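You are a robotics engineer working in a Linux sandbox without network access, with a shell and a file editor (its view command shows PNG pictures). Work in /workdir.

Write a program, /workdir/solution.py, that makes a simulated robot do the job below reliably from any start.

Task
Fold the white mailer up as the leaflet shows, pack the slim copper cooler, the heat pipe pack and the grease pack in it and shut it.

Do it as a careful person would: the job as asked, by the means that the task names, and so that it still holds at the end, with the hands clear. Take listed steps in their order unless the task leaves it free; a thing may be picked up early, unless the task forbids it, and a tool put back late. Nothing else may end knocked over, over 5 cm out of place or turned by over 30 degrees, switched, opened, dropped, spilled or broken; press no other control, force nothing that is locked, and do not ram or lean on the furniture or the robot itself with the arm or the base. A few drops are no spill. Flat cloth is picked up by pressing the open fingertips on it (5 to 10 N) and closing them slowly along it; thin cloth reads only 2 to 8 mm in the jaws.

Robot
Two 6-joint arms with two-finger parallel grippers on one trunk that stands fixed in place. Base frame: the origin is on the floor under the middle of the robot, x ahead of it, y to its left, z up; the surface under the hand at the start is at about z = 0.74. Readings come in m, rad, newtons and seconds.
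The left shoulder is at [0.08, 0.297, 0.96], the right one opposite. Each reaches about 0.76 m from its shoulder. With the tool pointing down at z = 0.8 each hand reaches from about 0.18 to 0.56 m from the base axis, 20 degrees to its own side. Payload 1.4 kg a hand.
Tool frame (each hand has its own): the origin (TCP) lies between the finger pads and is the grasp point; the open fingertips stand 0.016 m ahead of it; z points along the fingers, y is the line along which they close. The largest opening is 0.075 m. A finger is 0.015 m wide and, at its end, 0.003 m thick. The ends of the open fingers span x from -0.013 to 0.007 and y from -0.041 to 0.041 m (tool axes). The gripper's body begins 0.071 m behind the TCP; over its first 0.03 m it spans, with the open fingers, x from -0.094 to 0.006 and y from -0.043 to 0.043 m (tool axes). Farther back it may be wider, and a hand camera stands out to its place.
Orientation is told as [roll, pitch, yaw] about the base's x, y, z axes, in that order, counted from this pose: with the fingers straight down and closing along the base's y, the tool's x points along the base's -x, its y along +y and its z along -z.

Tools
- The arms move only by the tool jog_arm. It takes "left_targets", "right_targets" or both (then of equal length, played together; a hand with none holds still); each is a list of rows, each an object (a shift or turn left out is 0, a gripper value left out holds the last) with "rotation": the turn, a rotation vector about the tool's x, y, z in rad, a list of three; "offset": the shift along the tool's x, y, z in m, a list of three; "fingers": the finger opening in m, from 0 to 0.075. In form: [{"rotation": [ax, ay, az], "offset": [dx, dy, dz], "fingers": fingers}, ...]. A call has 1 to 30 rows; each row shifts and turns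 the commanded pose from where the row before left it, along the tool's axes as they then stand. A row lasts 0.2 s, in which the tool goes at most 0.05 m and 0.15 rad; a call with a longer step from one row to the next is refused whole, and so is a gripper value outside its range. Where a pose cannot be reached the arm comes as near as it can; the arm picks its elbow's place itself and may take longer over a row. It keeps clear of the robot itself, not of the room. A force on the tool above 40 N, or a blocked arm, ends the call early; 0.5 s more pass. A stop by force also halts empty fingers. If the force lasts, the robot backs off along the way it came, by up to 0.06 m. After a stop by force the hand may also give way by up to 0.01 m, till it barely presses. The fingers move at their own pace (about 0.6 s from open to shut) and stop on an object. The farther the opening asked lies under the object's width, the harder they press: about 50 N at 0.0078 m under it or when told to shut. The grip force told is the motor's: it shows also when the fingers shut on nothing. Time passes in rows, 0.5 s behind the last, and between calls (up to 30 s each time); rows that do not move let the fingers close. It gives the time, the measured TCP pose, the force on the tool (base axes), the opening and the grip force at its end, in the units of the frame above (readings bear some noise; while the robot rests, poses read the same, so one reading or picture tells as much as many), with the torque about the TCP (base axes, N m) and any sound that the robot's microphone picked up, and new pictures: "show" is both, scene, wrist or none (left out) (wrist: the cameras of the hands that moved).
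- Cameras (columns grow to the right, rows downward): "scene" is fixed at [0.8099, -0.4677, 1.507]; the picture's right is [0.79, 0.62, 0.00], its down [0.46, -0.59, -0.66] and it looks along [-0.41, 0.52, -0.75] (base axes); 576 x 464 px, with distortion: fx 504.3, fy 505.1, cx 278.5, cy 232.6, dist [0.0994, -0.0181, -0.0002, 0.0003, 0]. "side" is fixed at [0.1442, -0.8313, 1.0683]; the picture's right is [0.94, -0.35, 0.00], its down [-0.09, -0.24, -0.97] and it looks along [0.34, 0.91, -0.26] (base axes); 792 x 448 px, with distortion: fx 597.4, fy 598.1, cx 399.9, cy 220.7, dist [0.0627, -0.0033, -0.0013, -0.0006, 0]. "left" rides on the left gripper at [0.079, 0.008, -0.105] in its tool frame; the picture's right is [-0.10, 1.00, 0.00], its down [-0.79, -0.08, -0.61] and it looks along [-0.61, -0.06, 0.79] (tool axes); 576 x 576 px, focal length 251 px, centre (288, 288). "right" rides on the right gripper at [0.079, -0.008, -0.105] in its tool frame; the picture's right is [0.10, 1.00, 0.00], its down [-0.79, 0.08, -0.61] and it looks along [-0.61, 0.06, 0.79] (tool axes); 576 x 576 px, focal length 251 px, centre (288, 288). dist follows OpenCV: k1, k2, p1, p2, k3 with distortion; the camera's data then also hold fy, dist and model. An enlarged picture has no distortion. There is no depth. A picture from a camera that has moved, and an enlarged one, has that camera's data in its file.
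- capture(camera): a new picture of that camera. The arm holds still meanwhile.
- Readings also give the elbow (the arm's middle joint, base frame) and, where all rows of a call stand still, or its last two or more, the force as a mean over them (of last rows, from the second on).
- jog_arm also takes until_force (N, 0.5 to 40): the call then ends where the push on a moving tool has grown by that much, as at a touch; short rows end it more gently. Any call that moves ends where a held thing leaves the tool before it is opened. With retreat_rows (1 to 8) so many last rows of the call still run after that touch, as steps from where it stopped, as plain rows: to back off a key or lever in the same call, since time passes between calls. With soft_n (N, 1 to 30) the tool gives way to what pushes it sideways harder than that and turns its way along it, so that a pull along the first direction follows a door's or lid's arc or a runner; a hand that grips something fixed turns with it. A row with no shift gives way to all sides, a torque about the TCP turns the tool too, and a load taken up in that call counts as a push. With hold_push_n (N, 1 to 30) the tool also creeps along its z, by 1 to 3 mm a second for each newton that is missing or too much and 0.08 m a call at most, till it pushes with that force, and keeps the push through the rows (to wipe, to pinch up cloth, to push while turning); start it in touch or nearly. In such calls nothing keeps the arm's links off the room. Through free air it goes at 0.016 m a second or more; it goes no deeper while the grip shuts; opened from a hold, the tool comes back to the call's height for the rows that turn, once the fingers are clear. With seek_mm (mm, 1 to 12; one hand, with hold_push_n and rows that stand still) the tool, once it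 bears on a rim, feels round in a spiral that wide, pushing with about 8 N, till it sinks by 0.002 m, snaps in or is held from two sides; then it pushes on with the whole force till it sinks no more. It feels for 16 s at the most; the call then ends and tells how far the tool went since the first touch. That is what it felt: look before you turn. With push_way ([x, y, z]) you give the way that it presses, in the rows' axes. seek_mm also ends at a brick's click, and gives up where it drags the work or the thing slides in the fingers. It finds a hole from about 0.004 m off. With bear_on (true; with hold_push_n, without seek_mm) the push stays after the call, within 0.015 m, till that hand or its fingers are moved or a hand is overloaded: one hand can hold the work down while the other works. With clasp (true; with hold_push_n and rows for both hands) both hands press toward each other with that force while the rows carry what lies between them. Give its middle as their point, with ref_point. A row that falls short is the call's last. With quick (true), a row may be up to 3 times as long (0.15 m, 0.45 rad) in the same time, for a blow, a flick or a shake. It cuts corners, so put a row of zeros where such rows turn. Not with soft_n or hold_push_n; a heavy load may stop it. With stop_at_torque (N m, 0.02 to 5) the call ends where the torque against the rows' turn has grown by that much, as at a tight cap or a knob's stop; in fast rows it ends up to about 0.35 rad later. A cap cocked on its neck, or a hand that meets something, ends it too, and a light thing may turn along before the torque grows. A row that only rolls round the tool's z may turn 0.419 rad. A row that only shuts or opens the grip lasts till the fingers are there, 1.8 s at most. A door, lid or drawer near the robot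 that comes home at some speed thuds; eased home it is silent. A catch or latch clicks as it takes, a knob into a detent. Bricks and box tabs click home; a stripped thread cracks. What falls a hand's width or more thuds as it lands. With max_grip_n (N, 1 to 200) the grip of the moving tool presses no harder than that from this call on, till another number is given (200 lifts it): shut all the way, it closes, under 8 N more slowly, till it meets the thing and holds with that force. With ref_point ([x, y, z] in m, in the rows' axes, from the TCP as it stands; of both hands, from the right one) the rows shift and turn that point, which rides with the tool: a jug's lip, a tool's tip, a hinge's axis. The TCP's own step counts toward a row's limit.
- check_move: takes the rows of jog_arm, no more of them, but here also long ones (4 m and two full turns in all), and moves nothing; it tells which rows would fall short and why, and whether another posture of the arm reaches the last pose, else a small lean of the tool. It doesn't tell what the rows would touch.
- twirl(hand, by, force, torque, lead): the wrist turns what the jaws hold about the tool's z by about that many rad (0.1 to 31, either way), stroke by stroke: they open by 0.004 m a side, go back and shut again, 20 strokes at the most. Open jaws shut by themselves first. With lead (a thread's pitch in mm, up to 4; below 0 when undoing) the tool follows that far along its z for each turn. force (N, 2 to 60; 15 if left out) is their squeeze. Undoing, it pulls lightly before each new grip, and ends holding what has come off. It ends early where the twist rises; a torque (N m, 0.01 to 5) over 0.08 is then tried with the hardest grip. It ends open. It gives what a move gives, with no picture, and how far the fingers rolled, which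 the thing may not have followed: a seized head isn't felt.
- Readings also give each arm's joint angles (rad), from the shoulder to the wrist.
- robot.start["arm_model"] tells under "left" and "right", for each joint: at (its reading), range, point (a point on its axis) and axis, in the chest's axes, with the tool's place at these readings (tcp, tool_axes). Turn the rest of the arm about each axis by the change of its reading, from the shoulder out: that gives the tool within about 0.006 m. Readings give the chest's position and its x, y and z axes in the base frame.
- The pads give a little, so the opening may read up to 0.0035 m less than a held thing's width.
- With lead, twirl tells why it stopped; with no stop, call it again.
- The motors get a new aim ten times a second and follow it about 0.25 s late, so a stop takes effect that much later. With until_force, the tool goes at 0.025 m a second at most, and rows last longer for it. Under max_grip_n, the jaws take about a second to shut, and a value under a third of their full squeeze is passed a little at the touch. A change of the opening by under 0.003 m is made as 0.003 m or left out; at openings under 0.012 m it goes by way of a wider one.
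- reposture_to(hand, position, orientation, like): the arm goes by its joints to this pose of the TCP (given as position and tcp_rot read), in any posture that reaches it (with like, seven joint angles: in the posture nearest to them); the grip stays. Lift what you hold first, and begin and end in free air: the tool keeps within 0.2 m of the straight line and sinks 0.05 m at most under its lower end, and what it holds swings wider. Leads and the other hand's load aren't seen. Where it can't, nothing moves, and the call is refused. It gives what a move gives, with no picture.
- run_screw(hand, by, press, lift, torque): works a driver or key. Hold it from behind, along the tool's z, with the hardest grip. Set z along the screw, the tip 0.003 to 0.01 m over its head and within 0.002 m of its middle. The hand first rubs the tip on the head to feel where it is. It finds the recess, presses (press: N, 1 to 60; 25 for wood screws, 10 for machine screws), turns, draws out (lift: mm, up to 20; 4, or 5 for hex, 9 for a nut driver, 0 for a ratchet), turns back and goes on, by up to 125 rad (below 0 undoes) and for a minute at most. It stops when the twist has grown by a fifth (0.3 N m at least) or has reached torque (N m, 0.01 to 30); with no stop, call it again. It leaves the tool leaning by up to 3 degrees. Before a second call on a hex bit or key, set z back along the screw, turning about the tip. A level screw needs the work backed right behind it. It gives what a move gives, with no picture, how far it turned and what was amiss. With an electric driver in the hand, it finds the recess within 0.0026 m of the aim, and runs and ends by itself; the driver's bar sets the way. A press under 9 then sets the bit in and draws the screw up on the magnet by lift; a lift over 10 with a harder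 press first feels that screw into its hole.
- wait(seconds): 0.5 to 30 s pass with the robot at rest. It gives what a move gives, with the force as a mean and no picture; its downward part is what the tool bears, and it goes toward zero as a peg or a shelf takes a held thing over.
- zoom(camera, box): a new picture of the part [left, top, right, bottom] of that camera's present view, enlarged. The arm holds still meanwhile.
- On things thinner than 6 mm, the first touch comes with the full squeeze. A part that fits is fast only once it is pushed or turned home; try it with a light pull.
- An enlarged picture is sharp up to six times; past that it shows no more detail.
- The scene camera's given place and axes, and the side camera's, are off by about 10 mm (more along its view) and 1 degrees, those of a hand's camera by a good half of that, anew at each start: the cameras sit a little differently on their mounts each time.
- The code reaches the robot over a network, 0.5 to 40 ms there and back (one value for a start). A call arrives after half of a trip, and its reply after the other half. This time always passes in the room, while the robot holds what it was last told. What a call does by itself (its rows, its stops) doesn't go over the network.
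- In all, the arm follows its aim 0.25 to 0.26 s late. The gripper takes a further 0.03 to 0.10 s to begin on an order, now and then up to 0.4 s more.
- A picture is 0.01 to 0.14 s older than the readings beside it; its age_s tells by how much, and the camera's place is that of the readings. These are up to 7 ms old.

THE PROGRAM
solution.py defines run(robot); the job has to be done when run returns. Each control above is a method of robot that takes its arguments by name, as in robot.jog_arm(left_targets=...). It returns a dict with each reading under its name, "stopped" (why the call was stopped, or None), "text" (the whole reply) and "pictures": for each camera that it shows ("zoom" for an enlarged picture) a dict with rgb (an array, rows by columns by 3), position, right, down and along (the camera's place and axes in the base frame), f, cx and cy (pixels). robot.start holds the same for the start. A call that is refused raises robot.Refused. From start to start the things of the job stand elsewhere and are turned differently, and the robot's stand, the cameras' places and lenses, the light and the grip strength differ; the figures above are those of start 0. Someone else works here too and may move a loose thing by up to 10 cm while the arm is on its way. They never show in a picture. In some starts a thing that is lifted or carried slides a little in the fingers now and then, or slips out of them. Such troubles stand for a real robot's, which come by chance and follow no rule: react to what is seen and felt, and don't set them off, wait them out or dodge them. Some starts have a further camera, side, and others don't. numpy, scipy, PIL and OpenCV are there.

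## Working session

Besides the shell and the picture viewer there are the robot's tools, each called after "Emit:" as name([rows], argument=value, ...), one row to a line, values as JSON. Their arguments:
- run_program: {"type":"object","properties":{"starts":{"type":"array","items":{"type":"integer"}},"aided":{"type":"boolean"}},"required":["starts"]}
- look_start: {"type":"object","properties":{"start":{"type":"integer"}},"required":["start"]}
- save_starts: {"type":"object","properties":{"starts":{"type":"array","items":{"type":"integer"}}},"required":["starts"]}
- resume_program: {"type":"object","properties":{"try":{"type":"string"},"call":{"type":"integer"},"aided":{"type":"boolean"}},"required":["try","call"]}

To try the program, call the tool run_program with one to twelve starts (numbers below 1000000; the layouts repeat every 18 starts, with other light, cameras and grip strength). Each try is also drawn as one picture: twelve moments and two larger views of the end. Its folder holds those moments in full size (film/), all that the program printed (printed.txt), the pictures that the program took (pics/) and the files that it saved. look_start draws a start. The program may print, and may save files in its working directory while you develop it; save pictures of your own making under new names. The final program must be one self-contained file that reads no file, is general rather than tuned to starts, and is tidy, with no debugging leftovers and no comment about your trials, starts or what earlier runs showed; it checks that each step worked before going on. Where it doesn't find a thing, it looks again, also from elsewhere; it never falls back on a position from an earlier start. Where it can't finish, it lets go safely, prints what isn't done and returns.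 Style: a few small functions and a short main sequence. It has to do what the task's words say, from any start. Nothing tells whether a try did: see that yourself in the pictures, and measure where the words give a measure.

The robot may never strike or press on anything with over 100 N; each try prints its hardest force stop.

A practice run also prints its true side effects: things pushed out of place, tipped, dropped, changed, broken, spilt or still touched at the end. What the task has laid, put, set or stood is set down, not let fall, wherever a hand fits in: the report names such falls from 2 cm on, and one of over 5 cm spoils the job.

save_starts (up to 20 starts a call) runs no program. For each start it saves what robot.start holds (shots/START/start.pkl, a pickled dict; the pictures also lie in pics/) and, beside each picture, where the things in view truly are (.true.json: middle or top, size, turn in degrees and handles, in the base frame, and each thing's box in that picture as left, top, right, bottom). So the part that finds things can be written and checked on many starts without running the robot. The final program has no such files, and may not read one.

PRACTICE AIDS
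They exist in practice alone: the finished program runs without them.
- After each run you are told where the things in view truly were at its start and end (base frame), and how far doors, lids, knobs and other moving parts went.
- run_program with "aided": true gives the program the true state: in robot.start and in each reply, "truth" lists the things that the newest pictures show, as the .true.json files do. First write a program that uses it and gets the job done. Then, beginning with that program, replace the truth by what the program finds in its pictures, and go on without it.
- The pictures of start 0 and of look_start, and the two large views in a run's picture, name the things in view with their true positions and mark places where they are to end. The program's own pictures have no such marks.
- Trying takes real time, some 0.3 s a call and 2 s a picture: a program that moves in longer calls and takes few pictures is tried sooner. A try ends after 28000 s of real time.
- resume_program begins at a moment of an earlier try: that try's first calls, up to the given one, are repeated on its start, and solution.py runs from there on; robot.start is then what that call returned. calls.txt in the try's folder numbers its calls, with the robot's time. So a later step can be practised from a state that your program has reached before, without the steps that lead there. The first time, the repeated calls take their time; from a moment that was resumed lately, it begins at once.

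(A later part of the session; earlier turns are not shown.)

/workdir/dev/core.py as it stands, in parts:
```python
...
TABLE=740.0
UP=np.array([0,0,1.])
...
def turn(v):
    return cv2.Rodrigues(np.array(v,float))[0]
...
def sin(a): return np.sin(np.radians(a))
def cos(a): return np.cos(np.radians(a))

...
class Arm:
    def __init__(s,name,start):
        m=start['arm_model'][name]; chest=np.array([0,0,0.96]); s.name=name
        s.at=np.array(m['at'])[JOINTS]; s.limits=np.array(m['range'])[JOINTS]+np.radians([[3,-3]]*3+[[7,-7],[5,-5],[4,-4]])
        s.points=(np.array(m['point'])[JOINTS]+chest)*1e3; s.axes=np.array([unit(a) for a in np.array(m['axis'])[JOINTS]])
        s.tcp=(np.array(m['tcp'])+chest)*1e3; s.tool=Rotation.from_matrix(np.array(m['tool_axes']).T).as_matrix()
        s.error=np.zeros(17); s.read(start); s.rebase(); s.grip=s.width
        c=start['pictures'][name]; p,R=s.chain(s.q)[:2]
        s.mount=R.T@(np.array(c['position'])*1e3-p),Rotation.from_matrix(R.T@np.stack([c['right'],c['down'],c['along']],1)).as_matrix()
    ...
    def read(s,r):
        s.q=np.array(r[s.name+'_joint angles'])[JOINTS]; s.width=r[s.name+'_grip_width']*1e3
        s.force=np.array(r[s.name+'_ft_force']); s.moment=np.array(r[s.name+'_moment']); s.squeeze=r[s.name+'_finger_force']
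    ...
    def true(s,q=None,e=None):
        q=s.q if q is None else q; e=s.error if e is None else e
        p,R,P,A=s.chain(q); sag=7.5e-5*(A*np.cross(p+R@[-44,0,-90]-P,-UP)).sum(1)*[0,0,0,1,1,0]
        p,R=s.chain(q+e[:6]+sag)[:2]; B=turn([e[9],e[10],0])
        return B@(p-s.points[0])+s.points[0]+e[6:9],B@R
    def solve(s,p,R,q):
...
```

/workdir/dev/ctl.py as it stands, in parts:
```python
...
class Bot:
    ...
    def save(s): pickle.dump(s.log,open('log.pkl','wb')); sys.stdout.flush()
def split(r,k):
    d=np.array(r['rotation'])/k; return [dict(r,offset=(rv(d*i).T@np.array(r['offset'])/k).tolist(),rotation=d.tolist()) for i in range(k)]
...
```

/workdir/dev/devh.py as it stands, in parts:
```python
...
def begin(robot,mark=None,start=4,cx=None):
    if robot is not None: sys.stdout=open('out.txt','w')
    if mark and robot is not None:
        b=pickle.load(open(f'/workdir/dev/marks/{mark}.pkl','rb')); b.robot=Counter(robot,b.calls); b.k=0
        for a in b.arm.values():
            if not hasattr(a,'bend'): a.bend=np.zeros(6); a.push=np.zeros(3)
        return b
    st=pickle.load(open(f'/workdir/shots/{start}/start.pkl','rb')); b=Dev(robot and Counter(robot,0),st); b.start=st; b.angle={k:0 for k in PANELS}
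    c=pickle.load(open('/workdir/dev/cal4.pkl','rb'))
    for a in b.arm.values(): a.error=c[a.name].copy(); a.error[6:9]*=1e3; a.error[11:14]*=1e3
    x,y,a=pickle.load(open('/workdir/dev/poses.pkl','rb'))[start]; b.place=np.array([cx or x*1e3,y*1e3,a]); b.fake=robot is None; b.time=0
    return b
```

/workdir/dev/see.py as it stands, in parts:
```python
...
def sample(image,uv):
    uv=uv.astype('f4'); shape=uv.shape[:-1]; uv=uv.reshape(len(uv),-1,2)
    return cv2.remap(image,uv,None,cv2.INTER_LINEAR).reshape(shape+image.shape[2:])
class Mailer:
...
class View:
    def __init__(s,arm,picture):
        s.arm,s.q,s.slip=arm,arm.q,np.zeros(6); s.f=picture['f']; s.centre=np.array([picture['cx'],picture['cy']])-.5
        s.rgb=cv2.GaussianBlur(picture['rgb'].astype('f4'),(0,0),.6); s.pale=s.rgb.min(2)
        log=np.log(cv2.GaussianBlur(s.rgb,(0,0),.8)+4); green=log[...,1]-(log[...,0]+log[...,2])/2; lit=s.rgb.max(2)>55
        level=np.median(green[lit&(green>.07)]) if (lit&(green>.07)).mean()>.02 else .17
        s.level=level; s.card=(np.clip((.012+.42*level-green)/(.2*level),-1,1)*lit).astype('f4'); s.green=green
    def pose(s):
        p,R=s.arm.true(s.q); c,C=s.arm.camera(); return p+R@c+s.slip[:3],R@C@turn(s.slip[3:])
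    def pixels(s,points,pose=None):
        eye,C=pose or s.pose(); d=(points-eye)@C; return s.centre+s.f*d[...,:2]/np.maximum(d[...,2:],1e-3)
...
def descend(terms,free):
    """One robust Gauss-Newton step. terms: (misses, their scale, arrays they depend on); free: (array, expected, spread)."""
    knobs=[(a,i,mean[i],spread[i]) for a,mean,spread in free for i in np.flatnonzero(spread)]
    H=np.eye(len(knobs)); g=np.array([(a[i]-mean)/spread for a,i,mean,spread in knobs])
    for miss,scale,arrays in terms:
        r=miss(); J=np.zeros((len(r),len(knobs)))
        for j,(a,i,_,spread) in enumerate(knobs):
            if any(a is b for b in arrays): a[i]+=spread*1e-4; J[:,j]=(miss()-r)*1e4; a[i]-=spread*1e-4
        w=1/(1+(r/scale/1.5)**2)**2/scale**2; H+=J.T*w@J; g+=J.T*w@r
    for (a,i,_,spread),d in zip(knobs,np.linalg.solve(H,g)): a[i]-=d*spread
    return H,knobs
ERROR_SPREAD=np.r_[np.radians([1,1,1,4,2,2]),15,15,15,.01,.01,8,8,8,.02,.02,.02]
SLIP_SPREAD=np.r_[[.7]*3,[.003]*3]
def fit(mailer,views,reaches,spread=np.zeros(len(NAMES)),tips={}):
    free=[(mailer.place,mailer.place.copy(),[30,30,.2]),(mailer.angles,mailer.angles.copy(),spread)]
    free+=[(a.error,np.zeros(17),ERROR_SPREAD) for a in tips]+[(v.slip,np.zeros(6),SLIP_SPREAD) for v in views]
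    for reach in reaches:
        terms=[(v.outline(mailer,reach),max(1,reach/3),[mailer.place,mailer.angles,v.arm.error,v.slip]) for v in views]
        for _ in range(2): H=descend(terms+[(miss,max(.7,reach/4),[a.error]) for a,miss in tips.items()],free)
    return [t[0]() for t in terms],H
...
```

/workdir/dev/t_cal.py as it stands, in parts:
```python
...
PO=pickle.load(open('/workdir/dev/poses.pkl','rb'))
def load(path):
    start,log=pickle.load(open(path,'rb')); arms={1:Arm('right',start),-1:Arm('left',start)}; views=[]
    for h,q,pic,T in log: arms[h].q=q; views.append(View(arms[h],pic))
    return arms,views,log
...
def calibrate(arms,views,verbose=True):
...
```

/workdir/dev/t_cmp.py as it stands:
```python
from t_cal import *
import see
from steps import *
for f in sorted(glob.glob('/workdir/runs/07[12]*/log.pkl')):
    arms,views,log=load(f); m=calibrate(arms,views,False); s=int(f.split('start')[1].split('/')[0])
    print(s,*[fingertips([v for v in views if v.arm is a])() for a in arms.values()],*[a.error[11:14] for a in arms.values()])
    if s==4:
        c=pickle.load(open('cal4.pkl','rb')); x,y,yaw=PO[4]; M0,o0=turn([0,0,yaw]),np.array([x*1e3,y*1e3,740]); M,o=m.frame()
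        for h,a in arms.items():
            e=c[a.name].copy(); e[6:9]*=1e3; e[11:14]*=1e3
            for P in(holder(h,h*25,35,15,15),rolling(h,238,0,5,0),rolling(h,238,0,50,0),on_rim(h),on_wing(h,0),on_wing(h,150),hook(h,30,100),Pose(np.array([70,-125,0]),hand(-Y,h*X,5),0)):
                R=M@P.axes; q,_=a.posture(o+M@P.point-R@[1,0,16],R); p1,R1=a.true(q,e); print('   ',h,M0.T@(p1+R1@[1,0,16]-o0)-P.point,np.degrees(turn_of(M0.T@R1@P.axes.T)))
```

```bash
cd /workdir; cp dev/cal4.pkl /tmp/cal4.bak; python3 dev/cal4.py 2>&1 | tail -12; cp /tmp/cal4.bak dev/cal4.pkl; cd dev; python3 - <<'EOF'
s=open('core.py').read()
s=s.replace("s.error=np.zeros(17)","s.error=np.zeros(19)").replace("        return B@(p-s.points[0])+s.points[0]+e[6:9],B@R","        return B@(p+R[:,:2]@e[17:]-s.points[0])+s.points[0]+e[6:9],B@R")
open('core.py','w').write(s)
s=open('see.py').read()
s=s.replace(".02,.02,.02]",".02,.02,.02,2,2]").replace("np.zeros(17)","np.zeros(19)").replace("max(.7,reach/4)","max(.35,reach/10)")
open('see.py','w').write(s)
s=open('t_cmp.py').read()
s=s.replace("e=c[a.name].copy()","e=np.r_[c[a.name],0,0]").replace("*[a.error[11:14] for a in arms.values()]","*[a.error[[11,12,13,17,18]] for a in arms.values()]")
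open('t_cmp.py','w').write(s)
s=open('devh.py').read()
s=s.replace("a.error=c[a.name].copy()","a.error=np.r_[c[a.name],0,0]")
open('devh.py','w').write(s)
EOF
python3 t_cmp.py
```

```text
13 left [1.14 0.77 0.85 0.69 0.76 0.63] [ 0.22  0.03 -0.14 -0.1 ] 
   off [-0.16 -0.07  0.94 -2.04  0.26 -2.12] base [-5.28 -2.65 -0.96] [ 0.21 -0.81] cam [ 0.16 -8.31  3.42] [ 0.67 -0.09 -0.07] -0.025604701464668565
13 right [1.56 1.5  1.12 1.28 1.12 1.32] [ 0.16 -0.02 -0.11 -0.02] 
   off [-0.11  0.06  0.67  1.29 -0.68  1.75] base [ 8.98 -1.62 -2.53] [ 0.27 -0.63] cam [-9.72  3.26  4.08] [ 0.28 -1.    0.38] 0.7085494844534558
5 left [1.55 1.02 0.9  0.87 0.83 0.99] [ 0.09 -0.06 -0.15  0.02] 
   off [ 0.16 -0.03  0.22  4.09 -0.78 -0.47] base [17.91  5.47 -3.43] [-0.04 -0.17] cam [-6.29 -0.12  8.02] [-0.75  0.13  0.1 ] 0.06593580443064243
5 right [1.31 0.95 0.86 0.7  0.78 0.95] [-0.03 -0.03 -0.06  0.03] 
   off [-0.1   0.2   0.26 -4.06 -0.37  3.85] base [-14.85  -4.88   2.59] [-0.25 -0.24] cam [ 0.22 -0.03 -9.94] [ 0.15 -0.14 -0.01] 1.0429287025463352
4 left [1.36 1.03 0.83 0.98 0.82 1.24] [ 0.11 -0.16 -0.26  0.09] 
   off [ 0.24 -0.52  1.04  2.69 -0.61 -1.45] base [16.96  2.63 -0.74] [0.22 0.12] cam [-4.2  -1.45  9.77] [ 0.54 -0.54  0.44] 0.2173078033957102
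4 right [1.2  1.12 1.05 0.84 1.08 0.81] [ 0.06 -0.03 -0.05  0.01] 
   off [-0.13 -0.06  1.51  1.38 -0.96 -0.81] base [12.26 -1.96  0.26] [-0.55 -0.63] cam [-1.77  0.49  0.94] [ 0.25 -0.03  0.4 ] 0.06337341414495769
11 [ 1.9  0.  -0.  -0. ] [ 0.3  0.  -0.7 -0.1] [-2.9 -4.3  2.4 -0.4 -0.3] [  8.2  -1.3 -20.7  -0.7  -0. ]
0 [ 2.5 -0.  -0.   0. ] [ 0.  -0.  -2.7  0. ] [-6.4 -1.1  5.8 -0.9  0.1] [ 1.5  0.9  2.2 -1.  -0.3]
12 [ 2.5 -0.1 -0.   0.1] [ 0.3 -0.  -0.4 -0.1] [-4.5 -0.9  5.1 -1.   0.1] [ 1.7  2.9  5.5 -0.1 -0. ]
3 [ 2.3 -0.  -0.  -0. ] [-0. -0. -0.  0.] [ 5.6  0.9  6.2 -1.3  0.3] [-0.8 -2.5 -3.1  1.1  0.3]
4 [ 3.1 -0.  -0.  -0. ] [ 0.2 -0.1 -0.3  0. ] [-0.2 -0.6 -1.4 -1.   0.3] [-3.7 -0.9  8.1 -0.4  0.3]
    1 [ 1.8 -2.9  0.8] [ 0.3 -0.3  0.3]
    1 [ 3.3 -2.1  1.3] [ 0.2 -0.6  0.4]
    1 [ 3.4 -3.  -0.2] [ 0.1 -0.9  0.4]
    1 [ 2.  -2.5  0.4] [ 0.3 -0.5  0.1]
    1 [ 2.6 -0.2  0.4] [ 0.3 -0.4  0.3]
    1 [ 0.2 -1.8  0.8] [ 0.1 -0.1  0.5]
    1 [ 2. -1.  2.] [0.2 0.  0.2]
    1 [ 2.2 -1.6  2.2] [0.1 0.1 0.5]
    -1 [ 0.1 -2.   0.6] [ 0.1  0.1 -0.4]
    -1 [-1.1 -0.1  0.8] [ 0.1  0.4 -0.4]
    -1 [-1.  -1.   0.1] [-0.2  0.6 -0.6]
    -1 [-0.6 -1.5  0.6] [-0.   0.3 -0.3]
    -1 [-0.6 -0.3 -0.2] [ 0.1  0.3 -0.4]
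    -1 [ 0.7 -0.1  0.4] [ 0.2  0.  -0.6]
    -1 [-1.1 -1.8  1. ] [ 0.  -0.2 -0.3]
    -1 [-1.4 -3.2  1.5] [ 0.1 -0.2 -0.5]
7 [ 0.1 -0.1 -0.2  0. ] [ 0.1 -0.1 -0.1  0.1] [-3.5  1.8  2.4  0.1  0. ] [-2.2  2.6 -0.8  1.2  0.4]
9 [ 2.9  0.  -0.  -0.1] [ 0. -0. -2. -0.] [-7.3 -3.3  0.5 -0.4 -0.1] [-0.2  2.  -4.3 -1.2  0.4]
```

```bash
cd /workdir/dev; python3 - <<'EOF'
s=open('see.py').read()
s=s.replace("for miss,scale,arrays in terms:","for miss,scale,limit,arrays in terms:").replace("w=1/(1+(r/scale/1.5)**2)**2/scale**2","w=1/(1+(r/limit)**2)**2/scale**2")
s=s.replace("max(1,reach/3),[mailer","max(1,reach/3),max(1.5,reach/2),[mailer").replace("max(.35,reach/10),[a.error]",".2,30,[a.error]")
open('see.py','w').write(s)
EOF
python3 t_cmp.py
```

```text
11 [ 0.1 -0.  -0.1 -0. ] [ 0.1 -0.  -0.1 -0. ] [-3.7 -3.6  3.8  0.4 -0.6] [  7.8  -1.6 -19.9  -0.3  -0. ]
0 [ 0.1 -0.  -0.1 -0. ] [ 0.1 -0.  -0.1 -0. ] [-7.4 -0.2  7.5  0.  -0.3] [ 0.2 -0.   4.1  0.1  0.2]
12 [ 0.1 -0.  -0.1 -0. ] [ 0.1 -0.  -0.1 -0. ] [-5.5  0.1  6.8 -0.1 -0.3] [ 1.4  2.8  5.9  0.1 -0. ]
3 [ 0.1 -0.  -0.1 -0. ] [-0. -0. -0.  0.] [ 4.5  1.8  7.8 -0.2 -0.1] [-0.8 -2.5 -3.1  1.1  0.3]
4 [ 0.1 -0.  -0.1 -0. ] [ 0.1 -0.  -0.1  0. ] [-1.6  0.6  1.   0.3 -0.2] [-3.9 -1.   8.4 -0.2  0.3]
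    1 [ 0.6 -1.  -0.3] [ 0.3 -0.2  0.2]
    1 [ 1.6 -0.7 -0.1] [ 0.1 -0.6  0.3]
    1 [ 1.5 -1.6 -1.2] [ 0.  -0.8  0.3]
    1 [ 0.9 -0.9 -0.6] [ 0.2 -0.4  0. ]
    1 [ 0.6 -0.4 -0.9] [ 0.3 -0.4  0.2]
    1 [ 0.3  0.2 -0.1] [ 0.2 -0.1  0.4]
    1 [ 0.4 -0.9  0.5] [0.2 0.  0.1]
    1 [ 0.4 -1.3  0.7] [0.2 0.1 0.4]
    -1 [ 0.2 -1.8  0.5] [ 0.1  0.1 -0.4]
    -1 [-0.9 -0.   0.6] [ 0.1  0.4 -0.4]
    -1 [-0.8 -0.9 -0. ] [-0.2  0.6 -0.6]
    -1 [-0.5 -1.4  0.4] [-0.   0.3 -0.3]
    -1 [-0.4 -0.2 -0.3] [ 0.1  0.3 -0.4]
    -1 [0.7 0.1 0.3] [ 0.2  0.  -0.6]
    -1 [-0.9 -1.7  0.8] [ 0.  -0.2 -0.3]
    -1 [-1.2 -3.1  1.3] [ 0.1 -0.2 -0.5]
7 [ 0.  -0.  -0.1  0. ] [ 0. -0. -0.  0.] [-3.6  1.8  2.6  0.1  0.1] [-2.2  2.6 -0.7  1.3  0.4]
9 [ 0.1  0.  -0.1 -0. ] [ 0.1 -0.  -0.1 -0. ] [-8.5 -2.3  2.6  0.7 -0.5] [-1.1  1.3 -2.7 -0.3  0.7]
```

```bash
cd /workdir/dev; python3 - <<'EOF'
s=open('core.py').read()
s=s.replace("s.error=np.zeros(19)","s.error=np.zeros(17)").replace("B@(p+R[:,:2]@e[17:]-s.points[0])","B@(p-s.points[0])")
open('core.py','w').write(s)
s=open('see.py').read()
s=s.replace(".02,.02,.02,2,2]",".02,.02,.02]").replace("np.zeros(19)","np.zeros(17)")
open('see.py','w').write(s)
s=open('devh.py').read()
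s=s.replace("a.error=np.r_[c[a.name],0,0]","a.error=c[a.name].copy()")
open('devh.py','w').write(s)
EOF
cat > t_prep.py <<'EOF'
from t_cal import *
import os
for f in sorted(glob.glob('/workdir/runs/*/log.pkl')):
    if int(f.split('runs/')[1][:3])<71 or os.path.exists(f[:-7]+'cal.pkl'): continue
    arms,views,log=load(f); m=calibrate(arms,views,False); pickle.dump(({h:a.error for h,a in arms.items()},m.place,[v.slip for v in views]),open(f[:-7]+'cal.pkl','wb'))
EOF
python3 t_prep.py
cat >> t_cal.py <<'EOF'
IT=pickle.load(open('/workdir/dev/items.pkl','rb'))
def cases(pattern='07[12]*'):
    for f in sorted(glob.glob(f'/workdir/runs/{pattern}/log.pkl')):
        arms,views,log=load(f); e,place,_=pickle.load(open(f[:-7]+'cal.pkl','rb')); m=Mailer(); m.place[:]=place; s=int(f.split('start')[1].split('/')[0])
        for h in arms: arms[h].error[:]=e[h]
        x,y,a=PO[s%18]; Q=turn([0,0,place[2]-a]); items={k[:4]:(Q@(np.array(t['centre'])*1e3-[x*1e3,y*1e3,0])+[*place[:2],0],np.radians(t['yaw'])+place[2]-a) for k,t in IT[s%18].items()}
        yield s,m,views,items
EOF
cat > t_it.py <<'EOF'
from t_cal import *
T=[]
for s,m,views,items in cases():
    row=[]
    for k,(c,a) in items.items():
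        G=c+np.stack(np.meshgrid(np.arange(-75,75,.75),np.arange(-75,75,.75),[8],indexing='ij'),-1)[:,:,0]
        V=sorted([v for v in views[:8] if 30<v.pixels(c).min() and v.pixels(c).max()<546 and v.pixels(c)[1]<250],key=lambda v:np.linalg.norm(v.pose()[0]-c))
        for v in (V+V)[:2]+(V+V)[-1:]: row.append(sample(v.rgb,v.pixels(G)).astype('u1'))
        row+=[np.zeros((200,200,3),'u1')]*(-len(row)%3)
    T.append(np.hstack(row))
Image.fromarray(np.vstack(T)).save('/workdir/pics/m.png')
EOF
python3 t_it.py
```

```text
(no output)
```

View /workdir/pics/m.png

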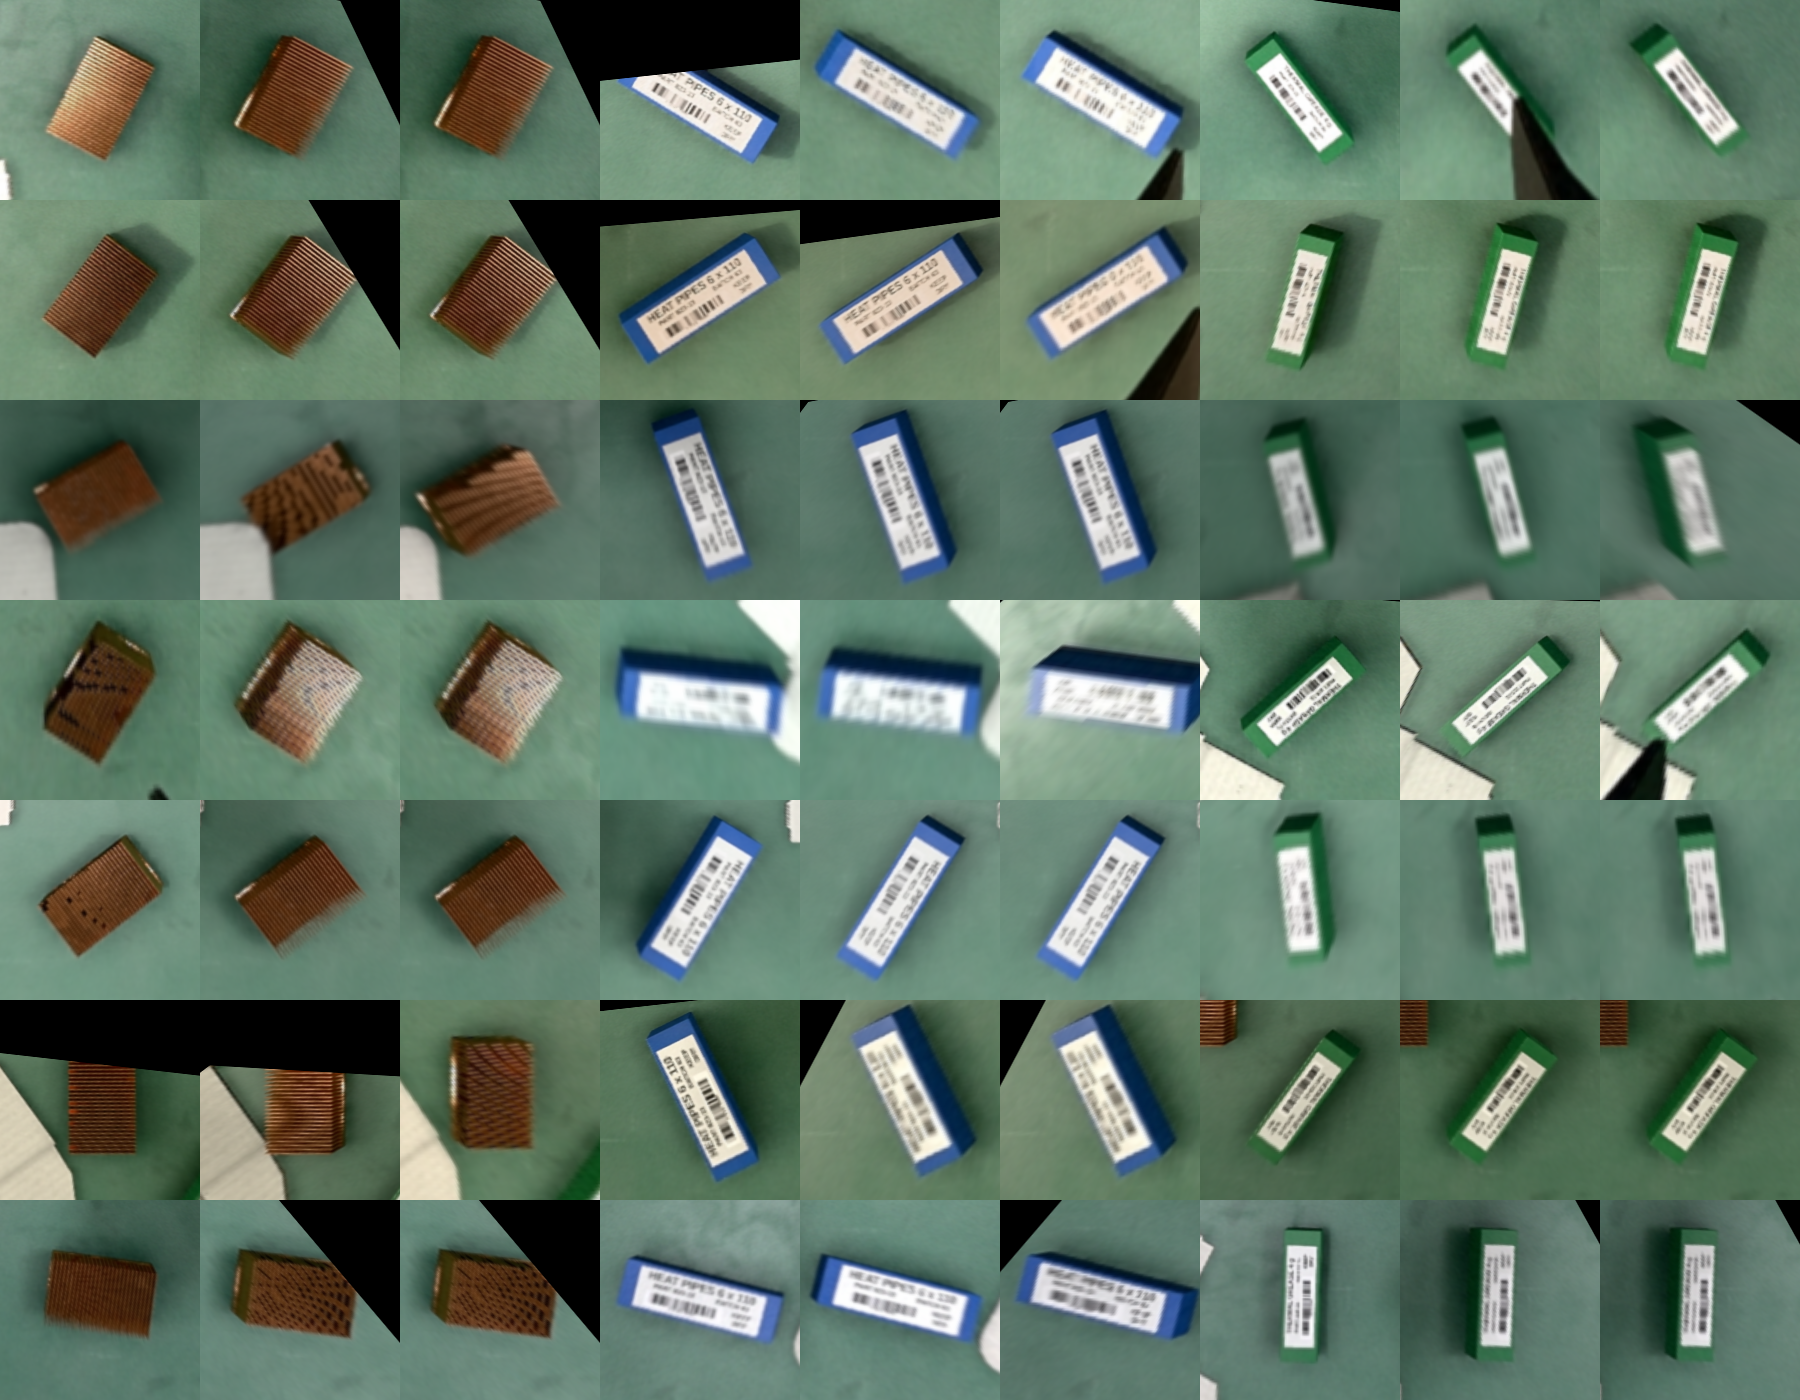

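```bash
cd /workdir/dev; python3 - <<'EOF'
s=open('see.py').read()
old=s[s.index("        log=np.log(cv2"):s.index("    def pose(s):")]
s=s.replace(old,"""        log=np.log(cv2.GaussianBlur(s.rgb,(0,0),.8)+4); hue=log[...,[0,2]]-log[...,1:2]; green=-hue.mean(2); lit=s.rgb.max(2)>55
        mat=lit&(green>.07); mat=np.median(hue[mat],0) if mat.mean()>.02 else np.array([-.25,-.1]); level=s.level=-mat.mean()
        s.card=(np.clip((.012+.42*level-green)/(.2*level),-1,1)*lit).astype('f4'); s.hue=(hue-mat).astype('f4')
        s.open=np.ones(lit.shape,'f4'); s.open[235:]=cv2.erode((cv2.blur(s.rgb.max(2),(5,5))>75).astype('f4'),np.ones((5,5)))[235:]; s.open[400:]=0
""")
s+='''
def grid(centre,half,cell,z):
    return np.stack(np.meshgrid(*[c+np.arange(-n,n+cell/2,cell) for c,n in zip(centre,half)],[TABLE+z],indexing='ij'),-1)[:,:,0]
def from_above(views,feature,points,depth=0):
    """A feature of the pictures, laid on level points and averaged over the views that show each; near and steep ones count most."""
    total=weight=0
    for v in views:
        image=feature(v); d=v.pose()[0]-points; uv=v.pixels(points); w=sample(v.open,uv)*(d[...,2]/(d*d).sum(-1)*300)**3
        total=total+w*np.minimum(sample(image,uv),sample(image,v.pixels(points-depth*UP))); weight=weight+w
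    return (total/(weight+1e-4)).astype('f4')
Item=namedtuple('Item','name size label tint')
ITEMS=[Item('slim copper cooler',(80,50),None,lambda r,b:(r-b-.35)/.35),Item('heat pipe pack',(120,36),(96,29),lambda r,b:(b-.22)/.2),Item('grease pack',(100,28),(76,22),lambda r,b:(-r-b-.15)/.2)]
def oblong(size,angle,cell):
    u=np.arange(-70,70+cell/2,cell); x,y=np.meshgrid(u,u,indexing='ij'); a,b=x*cos(angle)+y*sin(angle),y*cos(angle)-x*sin(angle)
    return (np.clip((size[0]/2-abs(a))/cell+.5,0,1)*np.clip((size[1]/2-abs(b))/cell+.5,0,1)).astype('f4')
def find_item(item,views,centre=(470,0),half=(250,600)):
    """Score, middle (base frame) and direction of the oblong whose inside and border best have the item's colours."""
    tint=lambda v:np.clip(item.tint(v.hue[...,0],v.hue[...,1]),0,1); pale=lambda v:np.maximum(v.card,0); angles=range(0,180,10)
    for cell in(3.5,1):
        points=grid(centre,np.add(half,70),cell,16); best=(-1,)
        if item.label: inside,border,sizes=from_above(views,lambda v:pale(v)*(1-tint(v)),points),from_above(views,tint,points),(item.label,item.size)
        else: inside=from_above(views,lambda v:np.maximum(tint(v),.5*pale(v)),points-2*UP,13); border=1-inside; sizes=item.size,np.add(item.size,16)
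        for a in angles:
            core,whole=[oblong(size,a,cell) for size in sizes]
            score=cv2.matchTemplate(inside,core/core.sum(),cv2.TM_CCORR)*cv2.matchTemplate(border,(whole-core)/(whole-core).sum(),cv2.TM_CCORR)
            i,j=np.add(np.unravel_index(score.argmax(),score.shape),len(core)//2); best=max(best,(score.max(),a,*points[i,j,:2]))
        centre,half,angles=best[2:],(7,7),best[1]+np.arange(-9,10,1.5)
    return best[0],np.array([*centre,TABLE]),best[1]
'''
open('see.py','w').write(s)
EOF
cat > t_it2.py <<'EOF'
from t_cal import *
import see
T=[]
for s,m,views,items in cases():
    t=time.time(); out=[]
    for it in ITEMS:
        c,a=items[it.name[:4]]; sc,p,ang=find_item(it,views[:8])
        V=[v for v in views if 60<v.pixels(c).min() and v.pixels(c).max()<516 and v.pixels(c)[1]<230 and np.linalg.norm(v.pose()[0]-c)<400]
        one=[find_item(it,[v],c[:2]+[40,30],(120,120)) for v in V]
        print(s,it.name[:4],'%.2f'%sc,(p-c)[:2],'%.1f'%((ang-np.degrees(a)+90)%180-90),'|',*['%.2f%s%.0f'%(o[0],(o[1]-c)[:2].round().astype(int),(o[2]-np.degrees(a)+90)%180-90) for o in one])
    G=grid((470,0),(380,660),3,0); T.append((from_above(views[:8],lambda v:v.card,G)[::-1,::-1]*127+128).astype('u1'))
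    for it in ITEMS: T.append((from_above(views[:8],lambda v:np.clip(it.tint(v.hue[...,0],v.hue[...,1]),0,1),G+16*UP)[::-1,::-1]*255).astype('u1'))
Image.fromarray(np.vstack([np.hstack(T[i:i+4]) for i in range(0,len(T),4)])).resize((1400,1410)).save('/workdir/pics/m.png')
EOF
time python3 t_it2.py
```

```text
11 slim 0.83 [-0.6 -0.2] 0.8 | 0.82[0 0]1
11 heat 0.69 [-0.6 -0.7] -3.7 | 0.85[2 0]-1
11 grea 0.63 [0.6 0.1] -1.2 | 0.70[2 0]0 0.68[ 2 -2]-1
0 slim 0.92 [-2.9  0.2] 1.0 | 0.94[-3  0]1
0 heat 0.78 [-0.4  0.3] 0.0 | 0.90[ 0 -2]0 0.84[0 1]0 0.86[0 1]0
0 grea 0.56 [0.2 1.4] -0.5 | 0.65[0 2]-2 0.61[0 1]-0 0.53[ 0 -3]1
12 slim 0.85 [-0.6 -0.5] -0.4 | 0.91[-2 -1]-2 0.92[0 0]-0 0.94[2 0]1
12 heat 0.71 [-0.9  2. ] 0.6 | 0.80[-1  2]1 0.67[1 4]1
12 grea 0.40 [-1.6 -1.3] 1.1 | 0.44[-4 -6]0
3 slim 0.74 [0.9 0.8] 0.4 |
3 heat 0.60 [-3.4 -0.7] 1.4 |
3 grea 0.56 [-0.5  1.6] 0.4 | 0.70[0 3]0 0.55[0 1]0 0.71[2 0]0 0.55[-2 -2]0
4 slim 0.86 [-0.4 -0.2] -1.0 | 0.83[-1  2]0 0.94[0 0]-1 0.72[ 0 -1]-1
4 heat 0.71 [-0.2 -1.2] 0.5 | 0.83[ 0 -2]0 0.78[0 0]0 0.77[0 0]0
4 grea 0.36 [-4.   1.7] -0.0 |
7 slim 0.86 [-0.   0.6] -0.1 | 0.93[ 2 -2]-0 0.82[0 0]-2 0.87[ 0 -2]-0
7 heat 0.80 [-0.7  1.6] -0.6 | 0.88[0 1]-1 0.71[0 2]-1
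7 grea 0.59 [-0.4  1.1] 0.4 | 0.65[0 2]-1 0.64[2 0]0 0.59[2 0]0
9 slim 0.92 [-1.   0.7] -0.4 | 0.93[-1  1]-0 0.89[ 1 -1]-0
9 heat 0.73 [-0.5 -0.2] -0.4 | 0.73[0 0]-0 0.76[0 0]-0 0.86[0 1]-0
9 grea 0.56 [-3.8  1.3] -0.9 | 0.62[-3  2]-1 0.77[0 0]1
real	0m17.361s
user	0m17.331s
sys	0m0.573s
```

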